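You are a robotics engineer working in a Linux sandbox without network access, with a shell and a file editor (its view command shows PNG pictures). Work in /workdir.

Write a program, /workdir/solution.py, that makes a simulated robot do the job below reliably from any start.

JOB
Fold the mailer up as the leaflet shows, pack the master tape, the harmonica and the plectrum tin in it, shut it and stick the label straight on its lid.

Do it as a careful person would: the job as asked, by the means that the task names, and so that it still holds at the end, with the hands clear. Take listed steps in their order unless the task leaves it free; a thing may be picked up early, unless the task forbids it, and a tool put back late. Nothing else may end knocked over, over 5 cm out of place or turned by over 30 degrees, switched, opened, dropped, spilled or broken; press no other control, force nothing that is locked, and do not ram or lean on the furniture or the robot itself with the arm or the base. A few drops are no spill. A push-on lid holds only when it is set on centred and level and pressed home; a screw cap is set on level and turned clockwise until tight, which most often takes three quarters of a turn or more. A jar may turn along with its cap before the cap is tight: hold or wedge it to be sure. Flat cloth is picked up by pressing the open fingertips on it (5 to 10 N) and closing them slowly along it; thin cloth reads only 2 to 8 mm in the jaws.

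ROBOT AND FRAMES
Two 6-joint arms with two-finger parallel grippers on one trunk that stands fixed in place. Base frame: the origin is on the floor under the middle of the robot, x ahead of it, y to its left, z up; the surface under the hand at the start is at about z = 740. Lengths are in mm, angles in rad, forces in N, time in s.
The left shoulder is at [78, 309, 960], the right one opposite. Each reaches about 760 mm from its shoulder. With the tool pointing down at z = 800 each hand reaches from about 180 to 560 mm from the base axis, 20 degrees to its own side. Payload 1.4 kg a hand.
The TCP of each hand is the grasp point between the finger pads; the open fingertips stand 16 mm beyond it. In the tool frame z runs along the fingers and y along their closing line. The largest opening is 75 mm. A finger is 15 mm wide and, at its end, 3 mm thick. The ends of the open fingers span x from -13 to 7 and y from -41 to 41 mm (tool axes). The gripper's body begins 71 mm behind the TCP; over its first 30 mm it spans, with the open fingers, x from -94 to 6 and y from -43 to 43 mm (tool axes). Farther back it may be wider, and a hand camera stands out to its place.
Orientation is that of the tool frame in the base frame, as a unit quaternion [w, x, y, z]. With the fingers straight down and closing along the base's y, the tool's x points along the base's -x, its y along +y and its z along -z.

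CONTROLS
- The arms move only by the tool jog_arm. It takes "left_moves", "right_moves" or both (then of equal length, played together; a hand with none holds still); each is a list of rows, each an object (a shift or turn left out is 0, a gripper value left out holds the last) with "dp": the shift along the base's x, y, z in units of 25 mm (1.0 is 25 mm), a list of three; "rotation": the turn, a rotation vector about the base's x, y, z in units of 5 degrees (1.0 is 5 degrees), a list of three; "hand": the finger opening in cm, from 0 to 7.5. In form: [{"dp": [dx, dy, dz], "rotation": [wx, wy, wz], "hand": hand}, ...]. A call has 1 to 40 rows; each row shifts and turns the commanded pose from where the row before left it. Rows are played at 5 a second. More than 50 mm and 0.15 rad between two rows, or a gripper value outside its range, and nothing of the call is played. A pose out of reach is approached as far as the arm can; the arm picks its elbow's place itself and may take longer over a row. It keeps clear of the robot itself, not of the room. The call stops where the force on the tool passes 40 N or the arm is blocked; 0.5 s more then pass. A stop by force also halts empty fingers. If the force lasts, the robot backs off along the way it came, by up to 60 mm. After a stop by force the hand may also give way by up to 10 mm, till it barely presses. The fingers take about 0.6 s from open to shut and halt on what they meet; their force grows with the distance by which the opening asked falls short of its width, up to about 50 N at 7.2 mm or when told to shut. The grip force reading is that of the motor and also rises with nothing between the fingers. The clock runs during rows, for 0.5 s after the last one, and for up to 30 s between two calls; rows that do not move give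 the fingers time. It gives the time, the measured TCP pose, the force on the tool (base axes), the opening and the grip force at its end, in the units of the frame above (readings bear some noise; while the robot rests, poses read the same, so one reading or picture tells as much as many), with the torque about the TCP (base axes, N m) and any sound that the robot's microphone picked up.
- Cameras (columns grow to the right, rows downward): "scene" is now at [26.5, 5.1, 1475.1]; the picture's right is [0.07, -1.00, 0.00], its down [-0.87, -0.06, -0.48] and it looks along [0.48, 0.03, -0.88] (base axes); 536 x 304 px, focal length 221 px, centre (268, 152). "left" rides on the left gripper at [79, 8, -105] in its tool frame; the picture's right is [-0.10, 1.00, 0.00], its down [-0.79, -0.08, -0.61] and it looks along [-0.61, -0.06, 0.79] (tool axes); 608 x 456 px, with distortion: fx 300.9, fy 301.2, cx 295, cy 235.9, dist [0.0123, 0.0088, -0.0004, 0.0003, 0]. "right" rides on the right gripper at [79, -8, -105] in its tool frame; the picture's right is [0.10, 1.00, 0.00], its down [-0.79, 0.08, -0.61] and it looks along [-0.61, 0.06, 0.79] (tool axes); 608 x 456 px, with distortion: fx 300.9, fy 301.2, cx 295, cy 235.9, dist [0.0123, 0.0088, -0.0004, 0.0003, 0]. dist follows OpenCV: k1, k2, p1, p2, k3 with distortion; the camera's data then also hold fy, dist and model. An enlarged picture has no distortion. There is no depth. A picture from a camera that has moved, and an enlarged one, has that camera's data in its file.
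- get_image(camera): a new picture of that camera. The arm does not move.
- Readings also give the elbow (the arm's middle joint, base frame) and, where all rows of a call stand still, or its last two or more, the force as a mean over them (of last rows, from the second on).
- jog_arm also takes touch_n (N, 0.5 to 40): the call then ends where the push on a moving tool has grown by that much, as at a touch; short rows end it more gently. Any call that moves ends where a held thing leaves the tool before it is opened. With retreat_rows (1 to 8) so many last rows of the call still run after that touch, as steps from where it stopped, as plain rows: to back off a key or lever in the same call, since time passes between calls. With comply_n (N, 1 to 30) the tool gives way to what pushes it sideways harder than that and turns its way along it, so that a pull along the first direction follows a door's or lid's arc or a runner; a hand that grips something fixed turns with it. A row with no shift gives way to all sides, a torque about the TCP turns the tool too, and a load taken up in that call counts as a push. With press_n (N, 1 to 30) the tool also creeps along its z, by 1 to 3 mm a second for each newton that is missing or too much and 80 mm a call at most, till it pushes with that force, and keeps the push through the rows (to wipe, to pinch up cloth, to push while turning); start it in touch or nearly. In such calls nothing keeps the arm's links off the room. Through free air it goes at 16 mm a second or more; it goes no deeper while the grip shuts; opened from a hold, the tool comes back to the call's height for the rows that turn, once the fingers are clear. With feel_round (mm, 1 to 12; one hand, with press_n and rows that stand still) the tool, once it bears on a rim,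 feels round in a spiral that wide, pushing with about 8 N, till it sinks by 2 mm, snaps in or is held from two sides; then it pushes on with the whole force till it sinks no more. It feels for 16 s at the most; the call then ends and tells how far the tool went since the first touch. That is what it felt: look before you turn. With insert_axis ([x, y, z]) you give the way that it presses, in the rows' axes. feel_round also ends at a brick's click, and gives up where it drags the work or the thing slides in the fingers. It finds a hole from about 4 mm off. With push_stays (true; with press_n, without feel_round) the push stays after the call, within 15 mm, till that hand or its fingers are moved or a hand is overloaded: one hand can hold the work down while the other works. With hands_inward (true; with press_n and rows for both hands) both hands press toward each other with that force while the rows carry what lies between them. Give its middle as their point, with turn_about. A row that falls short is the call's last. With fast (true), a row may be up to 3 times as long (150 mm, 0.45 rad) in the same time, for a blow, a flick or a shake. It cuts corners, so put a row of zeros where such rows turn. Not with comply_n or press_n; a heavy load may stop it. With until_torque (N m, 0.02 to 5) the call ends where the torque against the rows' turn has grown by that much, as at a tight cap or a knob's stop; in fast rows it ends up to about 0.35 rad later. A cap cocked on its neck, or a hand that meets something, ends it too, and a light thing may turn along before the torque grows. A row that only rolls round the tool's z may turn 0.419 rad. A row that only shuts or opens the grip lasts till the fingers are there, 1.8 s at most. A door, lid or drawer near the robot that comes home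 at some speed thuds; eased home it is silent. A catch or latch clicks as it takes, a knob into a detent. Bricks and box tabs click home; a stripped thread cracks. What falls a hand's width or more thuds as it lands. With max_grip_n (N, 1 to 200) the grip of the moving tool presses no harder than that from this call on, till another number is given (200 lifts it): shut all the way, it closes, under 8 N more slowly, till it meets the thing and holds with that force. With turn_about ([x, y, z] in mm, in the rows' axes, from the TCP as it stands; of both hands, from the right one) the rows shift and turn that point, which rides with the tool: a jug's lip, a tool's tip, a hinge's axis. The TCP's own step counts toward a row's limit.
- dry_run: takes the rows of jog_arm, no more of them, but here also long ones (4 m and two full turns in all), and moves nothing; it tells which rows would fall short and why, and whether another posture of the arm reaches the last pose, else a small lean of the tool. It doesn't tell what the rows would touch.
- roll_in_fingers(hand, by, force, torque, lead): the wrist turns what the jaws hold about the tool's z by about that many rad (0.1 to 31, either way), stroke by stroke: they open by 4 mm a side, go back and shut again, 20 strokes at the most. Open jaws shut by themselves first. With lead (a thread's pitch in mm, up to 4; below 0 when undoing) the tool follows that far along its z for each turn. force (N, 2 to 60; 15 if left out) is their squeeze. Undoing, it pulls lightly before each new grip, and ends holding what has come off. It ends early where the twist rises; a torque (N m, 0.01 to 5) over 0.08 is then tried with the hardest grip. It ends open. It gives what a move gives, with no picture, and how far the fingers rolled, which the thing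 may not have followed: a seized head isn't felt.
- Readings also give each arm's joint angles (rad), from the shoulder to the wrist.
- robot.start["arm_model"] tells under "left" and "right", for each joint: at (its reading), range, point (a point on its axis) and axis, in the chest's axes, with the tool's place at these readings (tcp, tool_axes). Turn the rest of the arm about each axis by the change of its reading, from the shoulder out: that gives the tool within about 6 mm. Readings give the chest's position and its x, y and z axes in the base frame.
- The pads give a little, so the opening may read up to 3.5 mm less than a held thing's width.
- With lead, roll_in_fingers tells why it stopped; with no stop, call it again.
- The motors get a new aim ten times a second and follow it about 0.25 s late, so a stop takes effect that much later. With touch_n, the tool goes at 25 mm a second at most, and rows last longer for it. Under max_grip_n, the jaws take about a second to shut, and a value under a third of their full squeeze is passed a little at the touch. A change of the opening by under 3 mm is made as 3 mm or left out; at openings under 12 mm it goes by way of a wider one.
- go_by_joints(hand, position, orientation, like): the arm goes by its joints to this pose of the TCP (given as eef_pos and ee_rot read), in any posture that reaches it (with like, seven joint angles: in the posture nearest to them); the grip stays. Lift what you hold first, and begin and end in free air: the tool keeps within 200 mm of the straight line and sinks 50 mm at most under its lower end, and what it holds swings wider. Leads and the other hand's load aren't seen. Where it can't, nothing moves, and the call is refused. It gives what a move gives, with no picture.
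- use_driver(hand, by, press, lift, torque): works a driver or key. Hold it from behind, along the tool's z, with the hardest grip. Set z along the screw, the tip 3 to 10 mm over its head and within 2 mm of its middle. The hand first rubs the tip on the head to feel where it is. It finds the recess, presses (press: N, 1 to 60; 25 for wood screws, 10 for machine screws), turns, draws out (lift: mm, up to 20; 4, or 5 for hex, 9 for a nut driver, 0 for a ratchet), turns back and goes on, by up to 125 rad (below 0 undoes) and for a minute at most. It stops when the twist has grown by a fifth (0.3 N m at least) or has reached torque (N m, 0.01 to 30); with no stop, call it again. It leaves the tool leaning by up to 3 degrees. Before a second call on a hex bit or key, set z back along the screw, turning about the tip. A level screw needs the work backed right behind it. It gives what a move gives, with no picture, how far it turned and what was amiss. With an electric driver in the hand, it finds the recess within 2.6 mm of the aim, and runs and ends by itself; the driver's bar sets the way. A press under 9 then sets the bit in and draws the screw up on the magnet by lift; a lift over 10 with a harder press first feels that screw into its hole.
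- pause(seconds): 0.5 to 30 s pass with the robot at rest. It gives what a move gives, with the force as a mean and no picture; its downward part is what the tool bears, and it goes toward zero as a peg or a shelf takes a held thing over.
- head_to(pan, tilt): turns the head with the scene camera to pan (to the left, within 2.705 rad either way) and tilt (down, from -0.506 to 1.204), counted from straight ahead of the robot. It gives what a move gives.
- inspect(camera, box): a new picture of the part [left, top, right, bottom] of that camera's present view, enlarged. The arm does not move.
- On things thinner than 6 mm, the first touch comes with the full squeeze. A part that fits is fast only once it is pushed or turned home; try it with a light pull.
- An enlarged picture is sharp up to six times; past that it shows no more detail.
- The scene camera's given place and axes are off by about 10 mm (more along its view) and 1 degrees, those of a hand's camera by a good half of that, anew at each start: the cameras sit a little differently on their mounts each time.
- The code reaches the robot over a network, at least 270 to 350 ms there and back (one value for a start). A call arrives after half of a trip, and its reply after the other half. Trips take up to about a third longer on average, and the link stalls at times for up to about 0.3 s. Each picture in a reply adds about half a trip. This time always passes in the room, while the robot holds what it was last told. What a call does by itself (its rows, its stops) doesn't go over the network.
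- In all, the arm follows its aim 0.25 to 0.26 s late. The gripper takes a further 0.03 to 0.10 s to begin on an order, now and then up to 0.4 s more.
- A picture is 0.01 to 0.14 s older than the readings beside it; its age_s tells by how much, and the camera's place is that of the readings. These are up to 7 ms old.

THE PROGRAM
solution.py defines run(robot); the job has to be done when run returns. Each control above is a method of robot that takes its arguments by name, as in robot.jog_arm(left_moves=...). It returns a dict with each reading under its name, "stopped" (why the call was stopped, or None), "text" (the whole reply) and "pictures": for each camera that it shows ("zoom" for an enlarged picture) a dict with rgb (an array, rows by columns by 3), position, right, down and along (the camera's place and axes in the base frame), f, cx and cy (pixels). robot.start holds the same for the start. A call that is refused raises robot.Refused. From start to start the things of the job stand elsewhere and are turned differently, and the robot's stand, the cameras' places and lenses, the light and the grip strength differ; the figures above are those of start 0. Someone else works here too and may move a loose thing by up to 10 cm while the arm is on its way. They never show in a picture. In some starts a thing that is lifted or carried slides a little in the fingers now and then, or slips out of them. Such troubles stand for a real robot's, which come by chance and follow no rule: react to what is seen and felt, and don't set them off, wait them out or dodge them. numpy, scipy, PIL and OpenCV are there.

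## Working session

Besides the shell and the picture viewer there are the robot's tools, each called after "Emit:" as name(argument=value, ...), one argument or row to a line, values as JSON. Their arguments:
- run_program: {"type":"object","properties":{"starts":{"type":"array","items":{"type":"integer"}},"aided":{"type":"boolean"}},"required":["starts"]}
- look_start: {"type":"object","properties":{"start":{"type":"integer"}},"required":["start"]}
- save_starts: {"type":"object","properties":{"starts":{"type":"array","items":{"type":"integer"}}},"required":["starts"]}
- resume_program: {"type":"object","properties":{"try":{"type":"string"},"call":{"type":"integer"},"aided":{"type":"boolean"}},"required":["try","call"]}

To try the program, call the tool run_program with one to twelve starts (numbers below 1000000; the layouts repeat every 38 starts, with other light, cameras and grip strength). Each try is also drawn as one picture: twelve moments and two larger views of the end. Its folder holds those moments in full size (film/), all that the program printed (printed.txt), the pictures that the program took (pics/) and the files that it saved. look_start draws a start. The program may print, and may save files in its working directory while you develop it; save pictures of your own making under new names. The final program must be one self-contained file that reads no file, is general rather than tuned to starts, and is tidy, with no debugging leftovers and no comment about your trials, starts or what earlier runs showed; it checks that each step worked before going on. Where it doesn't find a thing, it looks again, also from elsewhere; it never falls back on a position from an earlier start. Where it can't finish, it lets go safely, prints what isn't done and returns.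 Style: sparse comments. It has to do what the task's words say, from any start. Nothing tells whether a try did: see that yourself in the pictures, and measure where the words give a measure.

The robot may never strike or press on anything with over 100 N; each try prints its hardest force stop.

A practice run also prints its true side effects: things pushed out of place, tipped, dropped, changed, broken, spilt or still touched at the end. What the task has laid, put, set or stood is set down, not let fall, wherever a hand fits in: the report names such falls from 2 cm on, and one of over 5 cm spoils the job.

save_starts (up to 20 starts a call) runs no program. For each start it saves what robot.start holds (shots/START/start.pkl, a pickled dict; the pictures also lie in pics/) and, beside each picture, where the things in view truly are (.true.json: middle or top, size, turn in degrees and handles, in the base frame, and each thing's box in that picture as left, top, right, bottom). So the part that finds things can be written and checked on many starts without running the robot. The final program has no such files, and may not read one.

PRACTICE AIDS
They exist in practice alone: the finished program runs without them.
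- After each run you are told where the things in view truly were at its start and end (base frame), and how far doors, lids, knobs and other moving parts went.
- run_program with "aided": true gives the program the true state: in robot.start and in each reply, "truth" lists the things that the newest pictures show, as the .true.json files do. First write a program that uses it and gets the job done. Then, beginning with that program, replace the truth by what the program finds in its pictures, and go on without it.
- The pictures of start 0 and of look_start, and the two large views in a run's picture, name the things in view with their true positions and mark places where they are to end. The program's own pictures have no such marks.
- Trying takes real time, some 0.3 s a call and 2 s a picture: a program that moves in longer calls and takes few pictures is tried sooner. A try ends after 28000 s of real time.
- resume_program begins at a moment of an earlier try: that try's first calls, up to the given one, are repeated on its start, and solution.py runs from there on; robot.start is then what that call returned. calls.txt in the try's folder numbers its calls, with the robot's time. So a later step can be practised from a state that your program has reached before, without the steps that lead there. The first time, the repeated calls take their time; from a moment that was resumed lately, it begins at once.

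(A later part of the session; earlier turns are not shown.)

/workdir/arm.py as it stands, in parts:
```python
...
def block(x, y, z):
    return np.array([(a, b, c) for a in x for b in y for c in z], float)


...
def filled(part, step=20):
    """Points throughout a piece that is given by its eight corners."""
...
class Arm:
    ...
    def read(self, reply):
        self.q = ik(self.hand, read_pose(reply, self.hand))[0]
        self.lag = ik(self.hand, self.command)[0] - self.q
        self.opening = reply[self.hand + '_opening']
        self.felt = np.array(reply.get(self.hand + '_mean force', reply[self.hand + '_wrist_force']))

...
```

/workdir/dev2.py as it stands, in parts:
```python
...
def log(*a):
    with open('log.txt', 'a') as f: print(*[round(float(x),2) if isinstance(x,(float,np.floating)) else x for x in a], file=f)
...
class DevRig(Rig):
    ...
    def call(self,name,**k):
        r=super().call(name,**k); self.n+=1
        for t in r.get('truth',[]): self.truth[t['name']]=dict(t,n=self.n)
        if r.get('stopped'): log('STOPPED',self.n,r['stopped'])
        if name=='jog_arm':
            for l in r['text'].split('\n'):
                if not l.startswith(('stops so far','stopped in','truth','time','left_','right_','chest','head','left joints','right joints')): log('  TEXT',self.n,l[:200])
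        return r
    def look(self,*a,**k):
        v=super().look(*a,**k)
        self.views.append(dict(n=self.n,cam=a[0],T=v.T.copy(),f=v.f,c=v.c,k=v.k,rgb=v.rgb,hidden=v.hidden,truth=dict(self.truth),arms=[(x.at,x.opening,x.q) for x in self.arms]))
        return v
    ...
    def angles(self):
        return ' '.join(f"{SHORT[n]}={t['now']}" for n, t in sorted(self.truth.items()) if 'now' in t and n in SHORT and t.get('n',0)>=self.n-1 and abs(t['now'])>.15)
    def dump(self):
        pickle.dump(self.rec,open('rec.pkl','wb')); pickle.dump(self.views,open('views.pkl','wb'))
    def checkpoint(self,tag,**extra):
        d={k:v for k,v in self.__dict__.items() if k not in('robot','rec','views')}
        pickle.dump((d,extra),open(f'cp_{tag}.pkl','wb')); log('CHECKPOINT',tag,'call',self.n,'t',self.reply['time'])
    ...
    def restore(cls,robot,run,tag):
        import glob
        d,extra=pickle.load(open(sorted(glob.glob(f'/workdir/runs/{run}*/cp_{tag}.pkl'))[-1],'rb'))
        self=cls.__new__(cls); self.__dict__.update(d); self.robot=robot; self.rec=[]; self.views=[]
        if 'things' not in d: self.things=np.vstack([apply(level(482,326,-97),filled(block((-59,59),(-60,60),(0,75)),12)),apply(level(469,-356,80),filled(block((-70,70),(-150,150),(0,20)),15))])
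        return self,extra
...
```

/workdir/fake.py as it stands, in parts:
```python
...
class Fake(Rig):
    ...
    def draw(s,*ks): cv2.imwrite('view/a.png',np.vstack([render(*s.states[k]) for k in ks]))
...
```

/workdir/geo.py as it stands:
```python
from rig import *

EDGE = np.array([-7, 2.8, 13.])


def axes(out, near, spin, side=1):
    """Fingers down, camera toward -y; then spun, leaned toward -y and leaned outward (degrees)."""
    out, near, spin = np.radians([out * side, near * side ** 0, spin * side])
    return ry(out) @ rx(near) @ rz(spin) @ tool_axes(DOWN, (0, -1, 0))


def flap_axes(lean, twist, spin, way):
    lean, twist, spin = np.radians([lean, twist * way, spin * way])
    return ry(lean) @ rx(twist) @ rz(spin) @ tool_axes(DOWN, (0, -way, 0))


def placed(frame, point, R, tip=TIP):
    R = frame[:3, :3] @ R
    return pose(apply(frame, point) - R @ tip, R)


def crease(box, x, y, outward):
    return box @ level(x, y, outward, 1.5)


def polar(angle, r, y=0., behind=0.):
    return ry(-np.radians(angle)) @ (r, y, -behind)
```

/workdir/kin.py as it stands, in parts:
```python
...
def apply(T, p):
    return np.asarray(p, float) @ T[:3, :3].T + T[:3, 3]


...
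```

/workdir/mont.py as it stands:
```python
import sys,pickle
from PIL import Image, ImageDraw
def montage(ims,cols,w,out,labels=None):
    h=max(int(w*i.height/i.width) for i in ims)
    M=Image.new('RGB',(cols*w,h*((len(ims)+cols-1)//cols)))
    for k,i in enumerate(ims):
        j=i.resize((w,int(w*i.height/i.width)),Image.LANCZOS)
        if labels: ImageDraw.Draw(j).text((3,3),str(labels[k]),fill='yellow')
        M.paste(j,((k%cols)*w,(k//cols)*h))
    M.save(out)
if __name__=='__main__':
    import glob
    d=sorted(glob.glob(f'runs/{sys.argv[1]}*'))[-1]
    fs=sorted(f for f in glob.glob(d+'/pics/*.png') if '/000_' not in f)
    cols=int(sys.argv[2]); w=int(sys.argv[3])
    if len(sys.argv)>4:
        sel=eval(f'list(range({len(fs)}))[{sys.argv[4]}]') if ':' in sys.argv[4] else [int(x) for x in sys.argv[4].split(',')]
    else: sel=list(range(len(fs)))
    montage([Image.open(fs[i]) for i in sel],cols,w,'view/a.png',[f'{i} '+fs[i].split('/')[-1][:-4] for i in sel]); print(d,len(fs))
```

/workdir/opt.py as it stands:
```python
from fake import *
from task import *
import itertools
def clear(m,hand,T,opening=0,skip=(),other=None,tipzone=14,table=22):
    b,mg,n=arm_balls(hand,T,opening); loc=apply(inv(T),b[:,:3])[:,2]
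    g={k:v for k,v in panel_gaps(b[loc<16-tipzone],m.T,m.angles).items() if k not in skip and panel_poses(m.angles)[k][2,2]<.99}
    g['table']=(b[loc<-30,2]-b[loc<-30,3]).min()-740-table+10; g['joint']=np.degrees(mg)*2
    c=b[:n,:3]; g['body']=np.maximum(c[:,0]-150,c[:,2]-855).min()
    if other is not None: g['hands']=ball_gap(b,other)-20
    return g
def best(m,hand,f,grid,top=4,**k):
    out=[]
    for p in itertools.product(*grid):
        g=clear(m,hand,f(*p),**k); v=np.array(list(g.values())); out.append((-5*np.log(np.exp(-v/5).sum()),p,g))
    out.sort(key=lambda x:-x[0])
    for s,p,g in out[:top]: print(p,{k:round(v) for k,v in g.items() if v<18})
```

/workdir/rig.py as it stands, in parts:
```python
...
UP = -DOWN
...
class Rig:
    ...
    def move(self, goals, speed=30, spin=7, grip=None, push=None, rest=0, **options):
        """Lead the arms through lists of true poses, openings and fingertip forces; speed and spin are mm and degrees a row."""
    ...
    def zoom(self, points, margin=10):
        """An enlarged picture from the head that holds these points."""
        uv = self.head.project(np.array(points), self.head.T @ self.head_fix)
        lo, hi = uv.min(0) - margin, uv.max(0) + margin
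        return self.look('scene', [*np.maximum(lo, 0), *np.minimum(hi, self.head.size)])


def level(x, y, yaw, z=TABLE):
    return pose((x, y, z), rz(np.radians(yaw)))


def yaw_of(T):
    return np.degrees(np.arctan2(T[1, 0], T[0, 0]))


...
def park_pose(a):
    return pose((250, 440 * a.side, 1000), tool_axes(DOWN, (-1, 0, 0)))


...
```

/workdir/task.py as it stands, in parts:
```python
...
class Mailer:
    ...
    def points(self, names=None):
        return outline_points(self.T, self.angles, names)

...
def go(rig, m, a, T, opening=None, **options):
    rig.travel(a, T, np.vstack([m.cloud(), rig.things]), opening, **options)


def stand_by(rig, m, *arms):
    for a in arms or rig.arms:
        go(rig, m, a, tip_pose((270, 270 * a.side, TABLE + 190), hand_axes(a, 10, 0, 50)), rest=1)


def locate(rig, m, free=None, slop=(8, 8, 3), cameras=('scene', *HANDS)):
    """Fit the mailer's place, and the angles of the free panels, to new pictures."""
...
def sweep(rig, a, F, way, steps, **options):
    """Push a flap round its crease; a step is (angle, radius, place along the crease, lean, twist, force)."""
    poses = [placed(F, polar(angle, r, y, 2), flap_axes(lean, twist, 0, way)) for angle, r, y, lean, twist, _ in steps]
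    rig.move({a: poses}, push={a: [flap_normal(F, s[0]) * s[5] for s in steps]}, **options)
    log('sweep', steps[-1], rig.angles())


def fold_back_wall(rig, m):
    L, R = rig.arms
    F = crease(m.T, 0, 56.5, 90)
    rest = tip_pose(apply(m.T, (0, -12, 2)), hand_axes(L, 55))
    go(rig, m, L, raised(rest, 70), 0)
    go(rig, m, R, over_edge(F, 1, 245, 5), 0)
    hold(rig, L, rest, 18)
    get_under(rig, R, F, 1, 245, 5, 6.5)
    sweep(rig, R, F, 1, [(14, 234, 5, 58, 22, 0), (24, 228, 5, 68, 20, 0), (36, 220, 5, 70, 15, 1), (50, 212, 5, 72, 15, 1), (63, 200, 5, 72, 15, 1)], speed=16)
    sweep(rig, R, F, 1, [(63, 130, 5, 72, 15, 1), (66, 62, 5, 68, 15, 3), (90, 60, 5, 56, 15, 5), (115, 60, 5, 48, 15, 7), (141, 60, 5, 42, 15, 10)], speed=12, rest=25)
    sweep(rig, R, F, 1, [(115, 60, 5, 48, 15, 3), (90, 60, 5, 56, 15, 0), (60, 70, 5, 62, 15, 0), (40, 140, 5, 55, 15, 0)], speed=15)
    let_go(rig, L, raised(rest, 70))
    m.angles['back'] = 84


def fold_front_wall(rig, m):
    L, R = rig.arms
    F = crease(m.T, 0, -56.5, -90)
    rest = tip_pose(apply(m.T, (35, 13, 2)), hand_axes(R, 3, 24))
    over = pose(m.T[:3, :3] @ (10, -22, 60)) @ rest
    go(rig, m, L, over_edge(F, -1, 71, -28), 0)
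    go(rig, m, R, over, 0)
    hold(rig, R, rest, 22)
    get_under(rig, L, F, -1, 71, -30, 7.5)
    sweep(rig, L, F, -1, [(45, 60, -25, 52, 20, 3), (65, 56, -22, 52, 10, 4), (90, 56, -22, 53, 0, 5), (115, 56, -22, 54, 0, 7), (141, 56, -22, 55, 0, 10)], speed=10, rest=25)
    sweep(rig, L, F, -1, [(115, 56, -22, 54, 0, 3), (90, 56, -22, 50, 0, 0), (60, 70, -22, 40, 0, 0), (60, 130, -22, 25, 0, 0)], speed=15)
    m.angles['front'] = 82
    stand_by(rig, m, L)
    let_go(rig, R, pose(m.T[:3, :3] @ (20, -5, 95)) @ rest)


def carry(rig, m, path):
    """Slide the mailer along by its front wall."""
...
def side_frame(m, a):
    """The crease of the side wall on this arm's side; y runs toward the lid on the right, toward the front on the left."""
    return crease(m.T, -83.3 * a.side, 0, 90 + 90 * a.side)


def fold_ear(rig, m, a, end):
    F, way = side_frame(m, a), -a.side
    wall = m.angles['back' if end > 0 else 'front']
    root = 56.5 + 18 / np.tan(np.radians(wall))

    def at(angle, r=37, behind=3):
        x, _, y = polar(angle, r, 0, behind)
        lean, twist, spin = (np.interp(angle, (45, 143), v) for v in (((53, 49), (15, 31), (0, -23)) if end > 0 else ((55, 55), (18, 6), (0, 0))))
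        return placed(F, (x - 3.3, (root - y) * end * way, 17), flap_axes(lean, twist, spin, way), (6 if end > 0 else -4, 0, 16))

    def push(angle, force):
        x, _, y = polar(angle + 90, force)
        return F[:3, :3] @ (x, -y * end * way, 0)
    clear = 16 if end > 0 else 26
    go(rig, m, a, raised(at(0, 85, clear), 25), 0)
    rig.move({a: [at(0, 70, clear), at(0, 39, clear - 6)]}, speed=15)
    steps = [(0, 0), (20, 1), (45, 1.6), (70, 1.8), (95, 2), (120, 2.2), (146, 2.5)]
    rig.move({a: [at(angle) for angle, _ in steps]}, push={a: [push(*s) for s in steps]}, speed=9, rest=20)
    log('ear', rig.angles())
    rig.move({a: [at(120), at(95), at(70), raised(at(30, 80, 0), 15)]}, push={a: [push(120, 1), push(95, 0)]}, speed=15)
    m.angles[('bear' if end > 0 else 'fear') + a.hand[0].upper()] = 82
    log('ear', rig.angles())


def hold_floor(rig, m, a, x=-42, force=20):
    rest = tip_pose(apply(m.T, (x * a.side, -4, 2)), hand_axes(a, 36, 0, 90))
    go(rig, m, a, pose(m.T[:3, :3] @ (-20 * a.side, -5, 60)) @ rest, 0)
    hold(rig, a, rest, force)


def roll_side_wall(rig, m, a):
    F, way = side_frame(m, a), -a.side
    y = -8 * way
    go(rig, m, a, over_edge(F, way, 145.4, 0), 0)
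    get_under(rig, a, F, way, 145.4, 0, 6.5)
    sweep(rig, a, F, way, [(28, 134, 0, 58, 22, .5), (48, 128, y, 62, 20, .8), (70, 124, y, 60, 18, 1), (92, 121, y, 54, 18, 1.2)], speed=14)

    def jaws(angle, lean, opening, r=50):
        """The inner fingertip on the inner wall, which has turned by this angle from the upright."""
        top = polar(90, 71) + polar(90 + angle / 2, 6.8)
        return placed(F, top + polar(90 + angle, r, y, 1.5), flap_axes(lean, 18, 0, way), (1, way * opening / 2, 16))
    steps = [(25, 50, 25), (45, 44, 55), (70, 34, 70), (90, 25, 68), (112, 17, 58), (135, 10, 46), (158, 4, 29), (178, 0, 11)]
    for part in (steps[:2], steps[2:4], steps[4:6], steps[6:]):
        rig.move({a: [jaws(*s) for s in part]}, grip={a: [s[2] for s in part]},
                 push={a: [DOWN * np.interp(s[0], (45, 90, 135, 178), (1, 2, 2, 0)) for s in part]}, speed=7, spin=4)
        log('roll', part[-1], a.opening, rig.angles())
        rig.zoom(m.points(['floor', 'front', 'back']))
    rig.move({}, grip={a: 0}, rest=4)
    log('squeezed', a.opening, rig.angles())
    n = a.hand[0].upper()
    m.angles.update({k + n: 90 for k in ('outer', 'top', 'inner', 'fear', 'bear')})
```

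View /workdir/view/a.png

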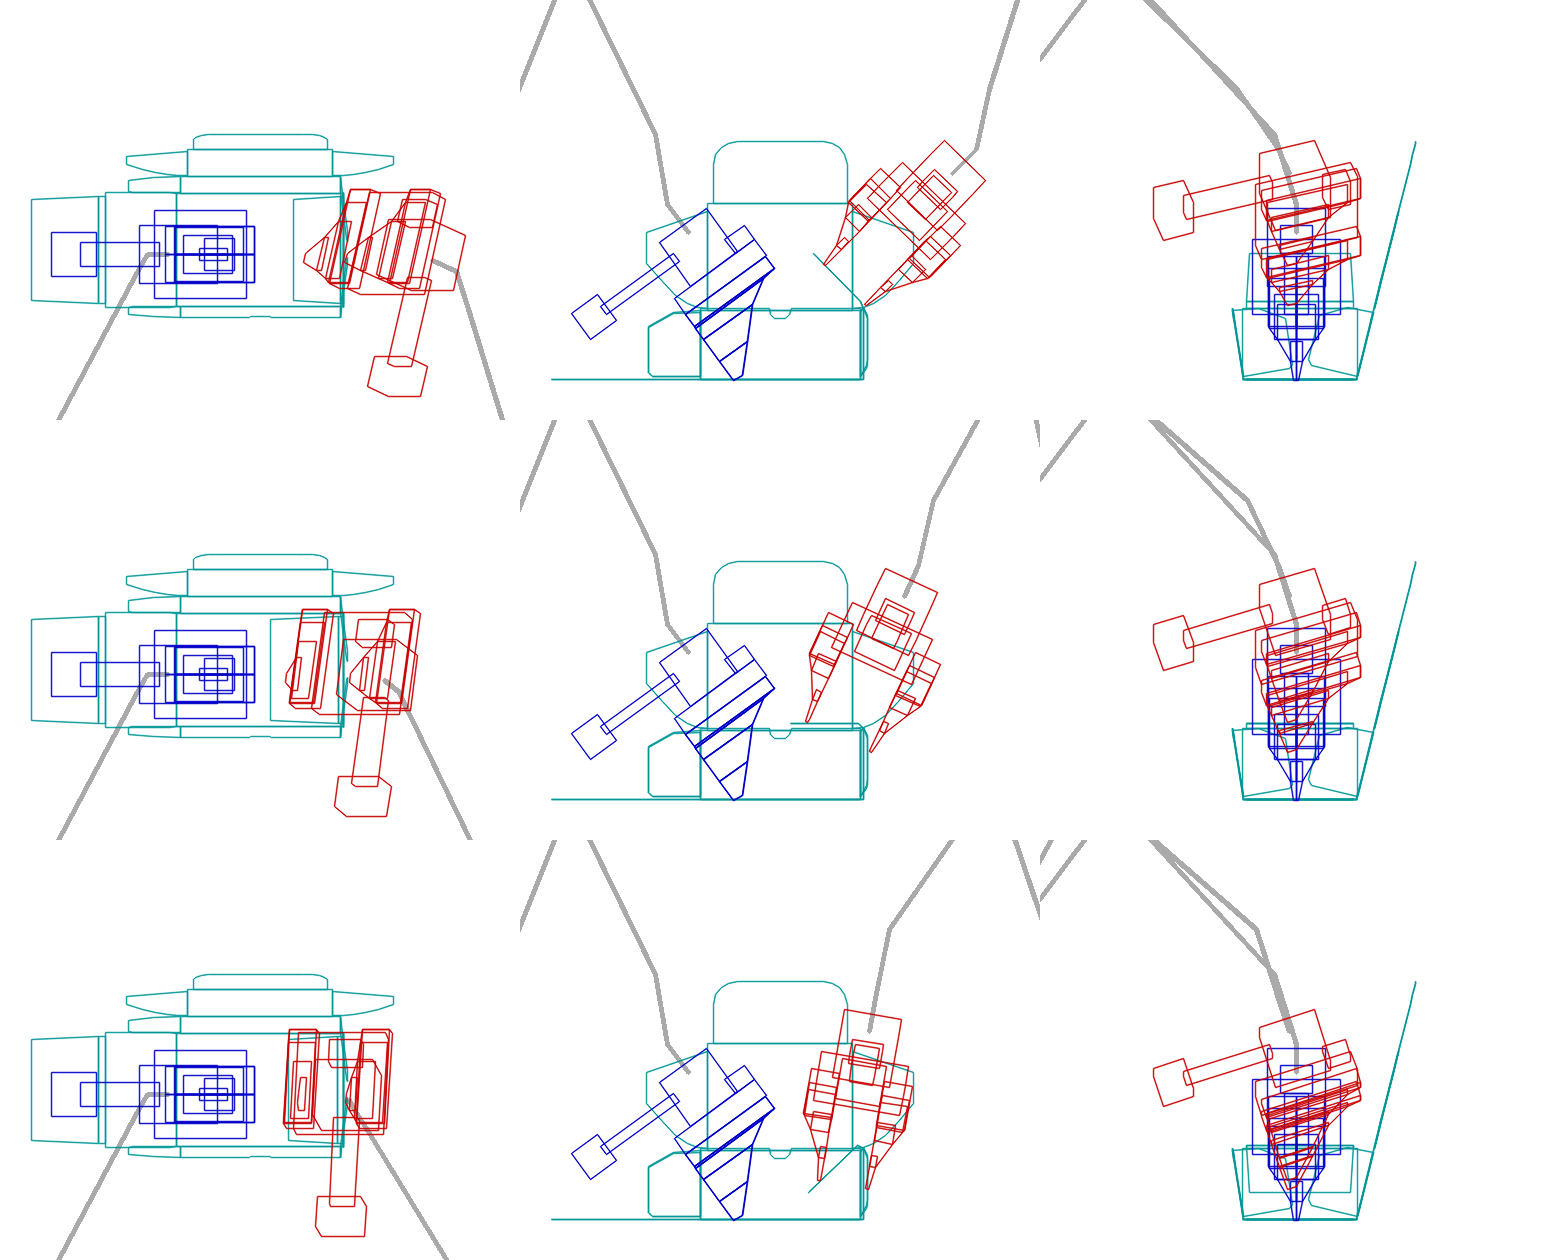

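```bash
cd /workdir; sed -i 's/steps = \[(25, 50, 25), (45, 44, 55), (70, 34, 70), (90, 25, 68)/steps = [(22, 52, 40), (45, 48, 74), (70, 37, 74), (90, 28, 68)/; s/x=-42, force=20/x=-46, force=20/' task.py; cat > solution.py <<'E'
import sys
sys.path.insert(0,'/workdir')
from dev2 import *
import task
from task import *
task.log=log
def run(robot):
    g,e=DevRig.restore(robot,'032','turned'); L,R=g.arms; m=e['m']
    try:
        g.zoom(m.points()); log(g.angles())
        hold_floor(g,m,L); log(g.angles())
        fold_ear(g,m,R,-1)
        fold_ear(g,m,R,1)
        g.checkpoint('ears',m=m)
        roll_side_wall(g,m,R)
        g.move({},grip={R:25},rest=4); g.zoom(m.points(['floor','front','back'])); log(g.angles())
        g.checkpoint('side',m=m)
        g.call('pause',seconds=30); log(g.angles())
    finally: g.dump()
E
```

```text
(no output)
```

Emit:
resume_program(
  try="032_start21",
  call=133,
  aided=true,
)

```text
start 21: the program ran to its end; ended at 396 s after 31 calls; force stops 0; side effects: post box is still touched; post box right side is still touched; post box right inner is still touched; picture: runs/033_start21/film.png
truly, at the start (base frame, mm): mailer middle [402.0, -11.0, 741.0], turned -102.0 degrees; master tape middle [550.0, -368.0, 752.0], turned 83.0 degrees; mailer inside top [406.0, -12.0, 743.0], turned -102.0 degrees; harmonica middle [455.0, -352.0, 753.0], turned 76.0 degrees; plectrum tin middle [369.0, -336.0, 752.0], turned 86.0 degrees; label middle [439.0, 334.0, 815.0], turned -97.0 degrees; label feeder middle [476.0, 329.0, 777.0], turned -97.0 degrees; mailer left inner wall middle [443.0, 181.0, 741.0], turned to 0.0 degrees (shut 90.0, open 0.0); purple post tray middle [463.0, -353.0, 746.0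], turned 80.0 degrees; mailer left wall top middle [435.0, 144.0, 741.0], turned to 0.0 degrees (shut 90.0, open 0.0); mailer left front ear middle [335.0, 111.0, 741.0], turned to -0.0 degrees (shut 90.0, open 0.0); mailer left outer wall middle [427.0, 106.0, 741.0], turned to -0.0 degrees (shut 90.0, open 0.0); mailer right inner wall middle [362.0, -203.0, 741.0], turned to 0.0 degrees (shut 90.0, open 0.0); mailer front wall middle [313.0, 8.0, 741.0], turned to 0.0 degrees (shut 90.0, open 0.0); mailer left back ear middle [513.0, 74.0, 741.0], turned to 0.0 degrees (shut 90.0, open 0.0)
truly, at the end (base frame, mm): mailer middle [410.0, 2.0, 741.0], turned -91.0 degrees; master tape middle [551.0, -372.0, 752.0], turned 85.0 degrees; mailer inside top [414.0, 2.0, 743.0], turned -91.0 degrees; harmonica middle [456.0, -358.0, 753.0], turned 78.0 degrees; plectrum tin middle [370.0, -345.0, 752.0], turned 88.0 degrees; label middle [439.0, 334.0, 815.0], turned -97.0 degrees; mailer right inner wall middle [409.0, -60.0, 788.0], turned to 112.5 degrees (shut 90.0, open 0.0); mailer right wall top middle [409.0, -80.0, 815.0], turned to 37.0 degrees (shut 90.0, open 0.0); mailer right outer wall middle [409.0, -81.0, 777.0], turned to 89.5 degrees (shut 90.0, open 0.0); mailer right front ear middle [364.0, -77.0, 782.0], turned to 89.3 degrees (shut 90.0, open 0.0); mailer right back ear middle [456.0, -79.0, 783.0], turned to 89.6 degrees (shut 90.0, open 0.0); mailer left outer wall middle [412.0, 121.0, 742.0], turned to 0.1 degrees (shut 90.0, open 0.0); mailer left front ear middle [343.0, 108.0, 773.0], turned to -0.6 degrees (shut 90.0, open 0.0); mailer front wall middle [341.0, 3.0, 774.0], turned to 69.6 degrees (shut 90.0, open 0.0); mailer left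 back ear middle [482.0, 106.0, 772.0], turned to -0.7 degrees (shut 90.0, open 0.0); mailer back wall middle [481.0, 1.0, 774.0], turned to 65.3 degrees (shut 90.0, open 0.0)
truly, parts that move: mailer left inner wall turns from 90 (shut) to 0 (open) degrees: 0 at the start, 0 to 0 on the way, -0 at the end; mailer left wall top turns from 90 (shut) to 0 (open) degrees: 0 at the start, 0 to 0 on the way, -0 at the end; mailer left front ear turns from 90 (shut) to 0 (open) degrees: -0 at the start, -0.7 to -0 on the way, -0.6 at the end; mailer left outer wall turns from 90 (shut) to 0 (open) degrees: -0 at the start, -0 to 0.1 on the way, 0.1 at the end; mailer right inner wall turns from 90 (shut) to 0 (open) degrees: 0 at the start, 0 to 122.6 on the way, 112.5 at the end; mailer front wall turns from 90 (shut) to 0 (open) degrees: 0 at the start, 0 to 86.8 on the way, 69.6 at the end; mailer left back ear turns from 90 (shut) to 0 (open) degrees: 0 at the start, -0.8 to 0 on the way, -0.7 at the end; mailer right front ear turns from 90 (shut) to 0 (open) degrees: -0.7 at the start, -0.7 to 165.8 on the way, 89.3 at the end
```

```bash
cd /workdir; cat $(ls -d runs/* | tail -1)/log.txt; python3 mont.py 033 3 520
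```

```text
fearL=-0.6 fearR=-0.6 outerR=0.2
travel left (0, 1) 2 388 [50, 50]
back=71.1 front=80.6 bearL=-0.8 fearL=-0.6 wingL=0.2 fearR=-0.6
travel right (0, 0, 9, 1) 40 563 [50, 25]
  TEXT 138 right hand out of reach, approached as far as the arm can: row 17 (row 17: the arm would meet the robot's body; short by 4.0 mm and 0.017 rad)
  TEXT 139 right hand out of reach, approached as far as the arm can: row 2 (row 2: the arm would meet the robot's body; short by 12.0 mm and 0.017 rad)
ear back=71.1 front=71.5 bearL=-0.8 fearL=-0.6 bearR=-0.8 fearR=165.8 outerR=0.2
ear back=71.1 front=71.5 bearL=-0.8 fearL=-0.6 bearR=-0.8 fearR=95.8 outerR=0.2
travel right (0, 0, 21, 1) 26 309 [29, 33]
ear back=65.3 front=71.5 bearL=-0.8 fearL=-0.6 bearR=143.8 fearR=95.8 outerR=0.2
ear back=65.3 front=71.5 bearL=-0.8 fearL=-0.6 bearR=82.4 fearR=95.8 outerR=0.2
CHECKPOINT ears call 145 t 330.2
travel right (0, 0, 14, 1) 32 409 [31, 50]
under -5.5 3.13 back=65.3 front=71.5 bearL=-0.8 fearL=-0.6 fearR=95.8 innerR=3.0 outerR=0.5 topR=3.2
sweep (92, 121, -8, 54, 18, 1.2) back=65.3 front=71.5 bearL=-0.7 fearL=-0.6 fearR=95.8 innerR=6.5 outerR=87.7 topR=7.2
roll (45, 48, 74) 73.8 back=65.4 front=70.6 bearL=-0.7 fearL=-0.6 bearR=107.5 fearR=114.8 innerR=13.3 outerR=97.5 topR=16.5
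roll (90, 28, 68) 66.8 back=65.0 front=69.5 bearL=-0.7 fearL=-0.6 bearR=109.2 fearR=113.4 innerR=22.5 outerR=96.2 topR=62.4
  TIGHT 157 hands 27 joint margins [55.2 63.2]
roll (135, 10, 46) 46.9 back=65.1 front=69.6 bearL=-0.7 fearL=-0.6 bearR=110.4 fearR=115.7 innerR=80.1 outerR=98.5 topR=33.4
roll (178, 0, 11) 25.2 back=64.2 front=68.1 bearL=-0.7 fearL=-0.6 bearR=89.6 fearR=89.5 innerR=122.6 outerR=90.0 topR=22.9
squeezed 22.4 back=64.3 front=68.2 bearL=-0.7 fearL=-0.6 bearR=89.6 fearR=89.4 innerR=116.7 outerR=89.7 topR=33.8
back=64.4 front=68.3 bearL=-0.7 fearL=-0.6 bearR=89.5 fearR=89.3 innerR=113.4 outerR=89.6 topR=36.5
CHECKPOINT side call 163 t 364.4
back=65.3 front=69.6 bearL=-0.7 fearL=-0.6 bearR=89.6 fearR=89.3 innerR=112.5 outerR=89.6 topR=36.9
runs/033_start21 7
```

View /workdir/view/a.png

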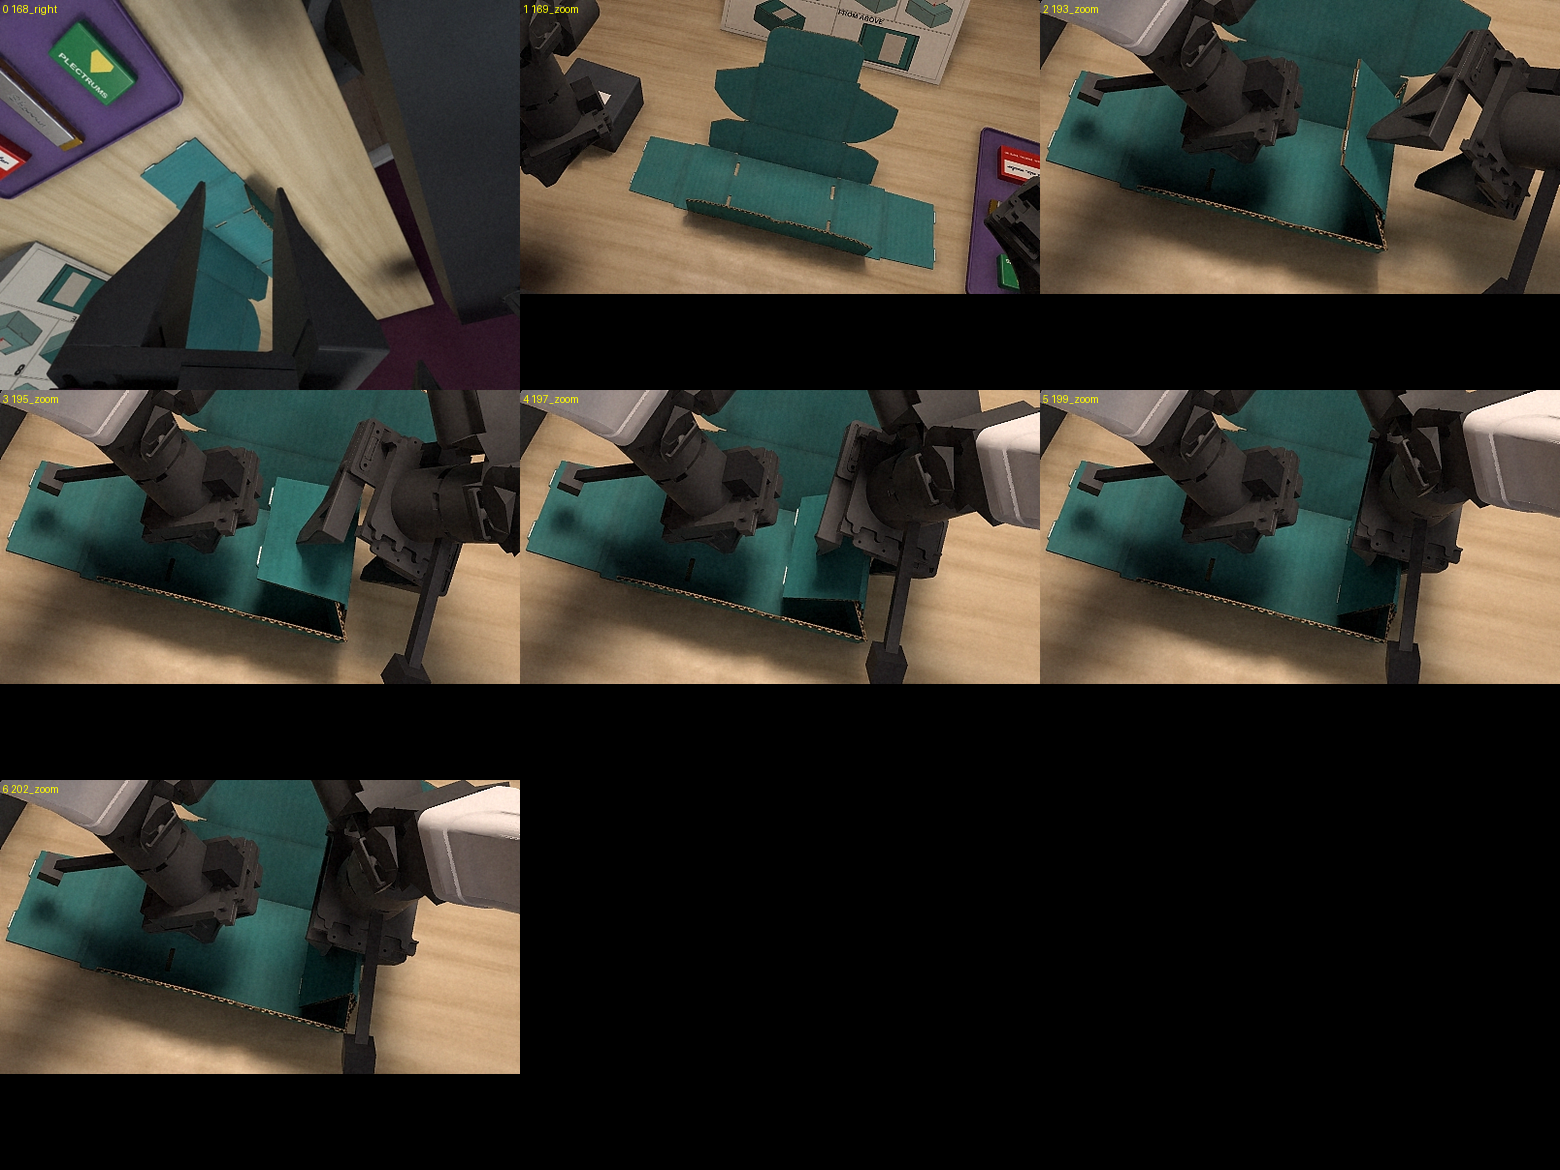

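```bash
cd /workdir; cat >> task.py <<'E'


def straighten(rig, m, a, end):
    """Push the front or the back wall upright, from the side on which its ear is folded away."""
    F, way = side_frame(m, a), -a.side
    name = 'back' if end > 0 else 'front'

    def at(angle, x=-14):
        z, y = 52 * np.sin(np.radians(angle)), 58.5 + 52 * np.cos(np.radians(angle))
        return placed(F, (x, y * end * way, z), flap_axes(50, -8 if end > 0 else 50, 0, way), (6 if end > 0 else -4, 0, 16))
    start = m.angles[name] - 14
    go(rig, m, a, at(start, 20), 0)
    rig.move({a: [at(start), at(94)]}, push={a: [0 * UP, -3 * end * m.T[:3, 1]]}, speed=8, rest=12)
    log('straight', rig.angles())
    rig.move({a: [at(68), at(68, 20)]}, push={a: 0 * UP}, speed=10)
    m.angles[name] = 82
    log('straight', rig.angles())
E
cat > t3.py <<'E'
from fake import *
from task import *
m=Mailer(level(415,0,-90)); g=Fake(m); L,R=g.arms; g.zoom=lambda *a:0
m.angles=dict(back=66,front=72,fearR=90,bearR=85)
hold_floor(g,m,L); straighten(g,m,R,1); straighten(g,m,R,-1)
g.draw(-5,-2)
E
python3 t3.py
```

```text
travel left (0, 1) 2 385 [50, 50]
travel right (0, 0, 7, 1) 31 930 [50, 6]
3 straighten 233 rwingR 2 wp12
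4 straighten 234 rwingR -1 wp1; rback 2 wp1; rbearR -0 wp1; rlid 8 wp1
5 straighten 236 rback 3 wp0; rbearR 1 wp0; rwingR -1 wp0
travel right (0, 61, 98, 1) 99 1316 [14, -7]
6 straighten 233 rtable 18 wp15; rjoint -15 wp17 j3; rbody -2 wp17
7 straighten 234 rjoint -13 wp0 j3; rbody -2 wp0; rfront -1 wp1; rfearR -1 wp1
8 straighten 236 rjoint -11 wp1 j3; rfront -1 wp0; rfearR 0 wp0; rbody 7 wp0
```

```bash
cd /workdir; python3 - <<'E'
s=open('task.py').read()
a=s.index('def straighten')
s=s[:a]+'''def straighten_back(rig, m, a):
    """Push the back wall upright by the lid's wing."""
    F, way = side_frame(m, a), -a.side

    def at(angle, x=30):
        y, _, z = polar(angle, 132, 0, 2)
        return placed(F, (x, (56.5 + y) * way, z), flap_axes(60, 0, 0, way), (6, 0, 16))
    start = m.angles['back'] - 8
    go(rig, m, a, at(start, 75), 0)
    rig.move({a: [at(start), at(85), at(106)]}, push={a: [0 * UP, 0 * UP, -m.T[:3, 1]]}, speed=12, rest=12)
    log('straight', rig.angles())
    rig.move({a: [at(88), at(74), at(74, 75)]}, push={a: 0 * UP}, speed=10)
    m.angles['back'] = 83
    log('straight', rig.angles())


def straighten_front(rig, m, a):
    F, y = crease(m.T, 0, -56.5, -90), -45 * a.side
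    start = m.angles['front'] - 14
    go(rig, m, a, placed(F, polar(start, 90, y), flap_axes(30, 15, 0, a.side)), 0)
    sweep(rig, a, F, a.side, [(start, 55, y, 30, 15, 0), (94, 55, y, 26, 15, 2.5)], speed=8, rest=12)
    sweep(rig, a, F, a.side, [(65, 55, y, 30, 15, 0), (65, 90, y, 30, 15, 0)], speed=10)
    m.angles['front'] = 83
'''
s=s.replace("    y = -8 * way\n","    y = -14 * way\n").replace("flap_axes(lean, 18, 0, way), (1, way * opening","flap_axes(lean, 25, 0, way), (1, way * opening").replace("(70, 124, y, 60, 18, 1), (92, 121, y, 54, 18, 1.2)","(70, 124, y, 60, 22, 1), (90, 121, y, 54, 25, 1)").replace("58, 22, .5), (48, 128, y, 62, 20,","58, 24, .5), (48, 128, y, 62, 22,")
s=s.replace("x=-46, force=20","x=-50, force=20")
open('task.py','w').write(s)
E
cat > t3.py <<'E'
from fake import *
from task import *
m=Mailer(level(415,0,-90)); g=Fake(m); L,R=g.arms; g.zoom=lambda *a:0
m.angles=dict(back=66,front=72,fearR=90,bearR=85)
hold_floor(g,m,L); g.skip=('wingR',); straighten_back(g,m,R); g.skip=('front',); straighten_front(g,m,R); g.skip=('bearR','fearR'); m.angles['back']=87
roll_side_wall(g,m,R)
E
python3 t3.py; cat > solution.py <<'E'
import sys
sys.path.insert(0,'/workdir')
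from dev2 import *
import task
from task import *
task.log=log
def run(robot):
    g,e=DevRig.restore(robot,'033','ears'); L,R=g.arms; m=e['m']
    try:
        m.angles.update(back=65,front=71)
        g.zoom(m.points()); log(g.angles())
        straighten_back(g,m,R); straighten_front(g,m,R); log(g.angles())
        g.checkpoint('straight',m=m)
        roll_side_wall(g,m,R)
        g.move({},grip={R:25},rest=4); g.zoom(m.points(['floor','front','back'])); log(g.angles())
        g.checkpoint('side',m=m)
    finally: g.dump()
E
```

```text
travel left (0, 1) 2 381 [50, 50]
travel right (0, 0, 12, 1) 29 1033 [50, 29]
3 straighten_back 232 rjoint -0 wp13 j3
travel right (0, 14, 3, 1) 15 1108 [33, 25]
7 sweep 115 hands 23 wp1 L[-94. -44. -80.] R[-82. -27. -50.]
8 sweep 115 hands 33 wp0 L[-94. -44. -80.] R[-82. -27. -50.]
travel right (0, 16, 8, 1) 22 763 [31, 50]
```

```bash
cd /workdir; sed -i 's/flap_axes(60, 0, 0, way), (6, 0, 16))/flap_axes(55, 10, 0, way), (6, 0, 16))/; s/-45 \* a.side$/-58 * a.side/' task.py; python3 t3.py
```

```text
travel left (0, 1) 2 381 [50, 50]
travel right (0, 0, 15, 1) 46 677 [50, 31]
travel right (0, 18, 7, 1) 20 909 [33, 25]
7 sweep 115 hands 28 wp1 L[-94. -44. -80.] R[-89. -24. -50.]
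travel right (0, 16, 8, 1) 24 769 [30, 50]
```

Emit:
resume_program(
  try="033_start21",
  call=145,
  aided=true,
)

```text
start 21: the program ran to its end; ended at 396 s after 25 calls; force stops 0; side effects: post box is still touched; post box right side is still touched; post box right inner is still touched; picture: runs/034_start21/film.png
truly, at the start (base frame, mm): mailer middle [402.0, -11.0, 741.0], turned -102.0 degrees; master tape middle [550.0, -368.0, 752.0], turned 83.0 degrees; mailer inside top [406.0, -12.0, 743.0], turned -102.0 degrees; harmonica middle [455.0, -352.0, 753.0], turned 76.0 degrees; plectrum tin middle [369.0, -336.0, 752.0], turned 86.0 degrees; label middle [439.0, 334.0, 815.0], turned -97.0 degrees; label feeder middle [476.0, 329.0, 777.0], turned -97.0 degrees; mailer left inner wall middle [443.0, 181.0, 741.0], turned to 0.0 degrees (shut 90.0, open 0.0); purple post tray middle [463.0, -353.0, 746.0], turned 80.0 degrees; mailer left wall top middle [435.0, 144.0, 741.0], turned to 0.0 degrees (shut 90.0, open 0.0); mailer left front ear middle [335.0, 111.0, 741.0], turned to -0.0 degrees (shut 90.0, open 0.0); mailer left outer wall middle [427.0, 106.0, 741.0], turned to -0.0 degrees (shut 90.0, open 0.0); mailer right inner wall middle [362.0, -203.0, 741.0], turned to 0.0 degrees (shut 90.0, open 0.0); mailer front wall middle [313.0, 8.0, 741.0], turned to 0.0 degrees (shut 90.0, open 0.0); mailer left back ear middle [513.0, 74.0, 741.0], turned to 0.0 degrees (shut 90.0, open 0.0)
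truly, at the end (base frame, mm): mailer middle [409.0, 2.0, 741.0], turned -91.0 degrees; master tape middle [551.0, -372.0, 752.0], turned 85.0 degrees; mailer inside top [413.0, 2.0, 743.0], turned -91.0 degrees; harmonica middle [456.0, -358.0, 753.0], turned 78.0 degrees; plectrum tin middle [370.0, -345.0, 752.0], turned 88.0 degrees; label middle [439.0, 334.0, 815.0], turned -97.0 degrees; mailer right front ear middle [370.0, -78.0, 780.0], turned to 89.4 degrees (shut 90.0, open 0.0); mailer right inner wall middle [408.0, -63.0, 785.0], turned to 112.9 degrees (shut 90.0, open 0.0); mailer right outer wall middle [408.0, -82.0, 777.0], turned to 89.5 degrees (shut 90.0, open 0.0); mailer right wall top middle [408.0, -80.0, 815.0], turned to 44.4 degrees (shut 90.0, open 0.0); mailer left outer wall middle [411.0, 121.0, 742.0], turned to 0.1 degrees (shut 90.0, open 0.0); mailer right back ear middle [457.0, -79.0, 783.0], turned to 89.3 degrees (shut 90.0, open 0.0); mailer left front ear middle [348.0, 108.0, 775.0], turned to -0.6 degrees (shut 90.0, open 0.0); mailer front wall middle [346.0, 3.0, 776.0], turned to 79.3 degrees (shut 90.0, open 0.0); mailer left back ear middle [483.0, 106.0, 772.0], turned to -0.7 degrees (shut 90.0, open 0.0); mailer back wall middle [482.0, 1.0, 773.0], turned to 63.0 degrees (shut 90.0, open 0.0)
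truly, parts that move: mailer left inner wall turns from 90 (shut) to 0 (open) degrees: 0 at the start, 0 to 0 on the way, -0 at the end; mailer left wall top turns from 90 (shut) to 0 (open) degrees: 0 at the start, 0 to 0 on the way, -0 at the end; mailer left front ear turns from 90 (shut) to 0 (open) degrees: -0 at the start, -0.6 to -0 on the way, -0.6 at the end; mailer left outer wall turns from 90 (shut) to 0 (open) degrees: -0 at the start, -0 to 0.1 on the way, 0.1 at the end; mailer right inner wall turns from 90 (shut) to 0 (open) degrees: 0 at the start, 0 to 117.7 on the way, 112.9 at the end; mailer front wall turns from 90 (shut) to 0 (open) degrees: 0 at the start, 0 to 92.4 on the way, 79.3 at the end; mailer left back ear turns from 90 (shut) to 0 (open) degrees: 0 at the start, -0.8 to 0 on the way, -0.7 at the end; mailer right front ear turns from 90 (shut) to 0 (open) degrees: -0.6 at the start, -0.6 to 165.8 on the way, 89.4 at the end
```

```bash
cd /workdir; cat $(ls -d runs/* | tail -1)/log.txt; python3 mont.py 034 3 520
```

```text
back=65.3 front=71.5 bearL=-0.8 fearL=-0.6 bearR=82.4 outerR=0.2
travel right (0, 0, 7, 1) 31 414 [31, 30]
straight back=75.3 front=71.5 bearL=-0.8 fearL=-0.6 bearR=82.4 fearR=95.8 wingR=16.2 outerR=0.2
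straight back=61.1 front=71.5 bearL=-0.7 fearL=-0.6 bearR=82.4 fearR=95.8 wingR=14.2 outerR=0.2
travel right (0, 18, 7, 1) 20 901 [32, 25]
  TIGHT 151 hands 25 joint margins [55.  42.8]
sweep (94, 55, 58, 26, 15, 2.5) back=61.1 front=92.4 bearL=-0.7 fearL=-0.6 bearR=82.3 fearR=95.8
sweep (65, 90, 58, 30, 15, 0) back=61.1 front=80.8 bearL=-0.7 fearL=-0.6 bearR=82.3 fearR=95.8
back=61.1 front=80.8 bearL=-0.7 fearL=-0.6 bearR=82.3 fearR=95.8
CHECKPOINT straight call 152 t 357.4
travel right (0, 18, 10, 1) 28 762 [30, 50]
under -5.31 3.31 back=61.1 front=80.8 bearL=-0.7 fearL=-0.6 fearR=95.8 innerR=3.7 outerR=0.9 topR=3.9
sweep (90, 121, -14, 54, 25, 1) back=61.1 front=80.8 bearL=-0.7 fearL=-0.6 fearR=95.8 innerR=6.3 outerR=85.6 topR=7.1
roll (45, 48, 74) 73.8 back=61.1 front=80.6 bearL=-0.7 fearL=-0.6 bearR=96.9 fearR=112.8 innerR=13.5 outerR=93.4 topR=25.5
roll (90, 28, 68) 66.8 back=61.4 front=80.6 bearL=-0.7 fearL=-0.6 bearR=100.8 fearR=104.4 innerR=23.8 outerR=92.4 topR=66.3
roll (135, 10, 46) 43.8 back=61.8 front=78.3 bearL=-0.7 fearL=-0.6 bearR=88.7 fearR=89.3 innerR=90.1 outerR=88.3 topR=51.5
roll (178, 0, 11) 20.3 back=62.0 front=78.4 bearL=-0.7 fearL=-0.6 bearR=90.1 fearR=90.2 innerR=115.5 outerR=90.0 topR=48.9
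squeezed 17.8 back=62.6 front=79.1 bearL=-0.7 fearL=-0.6 bearR=90.1 fearR=90.0 innerR=117.7 outerR=90.1 topR=49.6
back=63.0 front=79.3 bearL=-0.7 fearL=-0.6 bearR=89.3 fearR=89.4 innerR=112.9 outerR=89.5 topR=44.4
CHECKPOINT side call 170 t 394.9
runs/034_start21 6
```

```bash
cd /workdir; python3 - <<'E'
s=open('task.py').read()
a=s.index('def straighten_back'); b=s.index('def straighten_front')
s=s[:a]+'''def straighten_back(rig, m, a, x=-12, stay=False):
    """Push the back wall upright from behind."""
    F, way = side_frame(m, a), -a.side

    def at(angle, x=x):
        y, _, z = polar(angle, 50, 0, 1.5)
        return placed(F, (x, (56.5 + y) * way, z), flap_axes(78, -6, 0, way), (6, 0, 16))
    start = m.angles['back'] - 18
    go(rig, m, a, at(start, 65), 0)
    rig.move({a: [at(start), at(80), at(95)]}, push={a: [0 * UP, -m.T[:3, 1], -3 * m.T[:3, 1]]}, speed=8, rest=8)
    log('straight', rig.angles())
    if stay:
        return
    rig.move({a: [at(85), at(76), at(62)]}, push={a: [-m.T[:3, 1], 0 * UP]}, speed=4)
    rig.move({a: at(62, 65)})
    m.angles['back'] = 83
    log('straight', rig.angles())


'''+s[b:]
open('task.py','w').write(s)
E
cat > t3.py <<'E'
from fake import *
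from task import *
m=Mailer(level(415,0,-90)); g=Fake(m); L,R=g.arms; g.zoom=lambda *a:0
g.things=apply(level(482,326,-97),filled(block((-59,59),(-60,60),(0,75)),12))
m.angles=dict(back=63,front=72,fearR=90,bearR=85)
straighten_back(g,m,L,5); straighten_back(g,m,R)
g.draw(1,5)
E
python3 t3.py
```

```text
Traceback (most recent call last):
  File "/workdir/t3.py", line 6, in <module>
    straighten_back(g,m,L,5); straighten_back(g,m,R)
    ~~~~~~~~~~~~~~~^^^^^^^^^
  File "/workdir/task.py", line 232, in straighten_back
    go(rig, m, a, at(start, 65), 0)
    ~~^^^^^^^^^^^^^^^^^^^^^^^^^^^^^
  File "/workdir/task.py", line 30, in go
    rig.travel(a, T, np.vstack([m.cloud(), rig.things]), opening, **options)
    ~~~~~~~~~~^^^^^^^^^^^^^^^^^^^^^^^^^^^^^^^^^^^^^^^^^^^^^^^^^^^^^^^^^^^^^^
  File "/workdir/rig.py", line 121, in travel
    raise Failed('the %s arm found no free way' % a.hand)
rig.Failed: the left arm found no free way
```

```bash
cd /workdir; sed -i 's/speed=12, rest=25)/speed=12, rest=85)/; s/speed=10, rest=25)/speed=10, rest=85)/; s/((55, 55), (18, 6), (0, 0))/((55, 55), (8, 6), (0, 0))/; s/clear = 16 if end > 0 else 26/clear = 16 if end > 0 else 24/' task.py
cat > t3.py <<'E'
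from fake import *
from task import *
m=Mailer(level(415,0,-90)); g=Fake(m); L,R=g.arms; g.zoom=lambda *a:0
g.things=apply(level(482,326,-97),filled(block((-59,59),(-60,60),(0,75)),12))
m.angles=dict(back=78,front=84)
hold_floor(g,m,L); g.skip=('fearR',); fold_ear(g,m,R,-1);  g.skip=('bearR',); fold_ear(g,m,R,1);  m.angles.update(back=70,front=75)
g.skip=(); straighten_back(g,m,R)
E
python3 t3.py; cat > solution.py <<'E'
import sys
sys.path.insert(0,'/workdir')
from dev2 import *
import task
from task import *
task.log=log
def run(robot):
    g,e=DevRig.restore(robot,'022','flat'); L,R=g.arms; m=e['m']
    try:
        g.look('scene',(230,120,330,200))
        fold_back_wall(g,m)
        stand_by(g,m); assert locate(g,m,{'back':20,'lid':8})>.4
        fold_front_wall(g,m)
        stand_by(g,m); assert locate(g,m,{'back':5,'lid':5,'front':20})>.4
        log(g.angles())
        go(g,m,L,park_pose(L))
        x,y=m.T[:2,3]; w=yaw_of(m.T)%360
        carry(g,m,[level(x+(425-x)*t,y-y*t,w+(270-w)*t) for t in np.linspace(0,1,7)[1:]])
        stand_by(g,m); assert locate(g,m,{'back':5,'lid':5,'front':5})>.4
        g.checkpoint('turned',m=m)
        hold_floor(g,m,L); log(g.angles())
        fold_ear(g,m,R,-1); fold_ear(g,m,R,1)
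        m.angles['back']-=8; m.angles['front']-=8
        g.checkpoint('ears',m=m)
        straighten_back(g,m,R); straighten_front(g,m,R); log(g.angles())
        g.checkpoint('straight',m=m)
        roll_side_wall(g,m,R)
        g.move({},grip={R:25},rest=4); g.zoom(m.points(['floor','front','back'])); log(g.angles())
        g.checkpoint('side',m=m)
    finally: g.dump()
E
```

```text
travel left (0, 1) 2 381 [50, 50]
travel right (0, 1) 2 462 [50, 38]
travel right (0, 0, 22, 1) 28 184 [30, 33]
travel right (0, 10, 2, 1) 14 963 [31, 16]
11 straighten_back 232 rjoint -14 wp12 j3; rtable 16 wp12
12 straighten_back 233 rjoint 4 wp0 j3; rtable 12 wp0; rwingR 4 wp2
13 straighten_back 237 rtable 17 wp2; rwingR 5 wp0
14 straighten_back 238 rtable 17 wp0; rjoint -15 wp0 j3
```

```bash
cd /workdir; cat > t4.py <<'E'
from opt import *
m=Mailer(level(425,0,-90)); m.angles=dict(back=70,front=78,fearR=88,bearR=88)
g=Fake(m); L,R=g.arms; a=R
F, way = side_frame(m, a), -a.side
for wall,angle,x,r in ((70,56,-12,48),(70,56,40,48),(92,93,-12,48)):
    m.angles['back']=wall; print(wall,angle,x)
    y,_,z=polar(angle,r,0,1.5)
    best(m,'right',lambda l,t,s:placed(F,(x,(56.5+y)*way,z),flap_axes(l,t,s,way),(6,0,16)),[(55,62,70,78),(-8,0,8,16),(-15,0,15,30,50)],top=4,tipzone=20)
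E
python3 t4.py
```

```text
70 56 -12
(78, 0, 15) {'back': 12, 'bearR': 12, 'wingR': 10, 'table': 4}
(55, -8, -15) {'back': 11, 'lid': 17, 'bearR': 11, 'wingR': 4, 'table': 12}
(70, 16, 0) {'back': 8, 'bearR': 8, 'wingR': 5, 'table': 14}
(78, 8, 15) {'back': 11, 'bearR': 10, 'wingR': 9, 'table': 4}
70 56 40
(55, 16, 0) {}
(55, 8, 0) {}
(55, 16, -15) {}
(55, 0, 0) {}
92 93 -12
(78, -8, 15) {'back': 10, 'bearR': 10, 'wingR': 13, 'table': 12}
(78, 0, 15) {'back': 10, 'bearR': 10, 'wingR': 12, 'table': 13}
(78, 0, 0) {'back': 10, 'bearR': 10, 'wingR': 12, 'table': 12}
(78, 8, 0) {'back': 10, 'bearR': 9, 'wingR': 13, 'table': 11}
```

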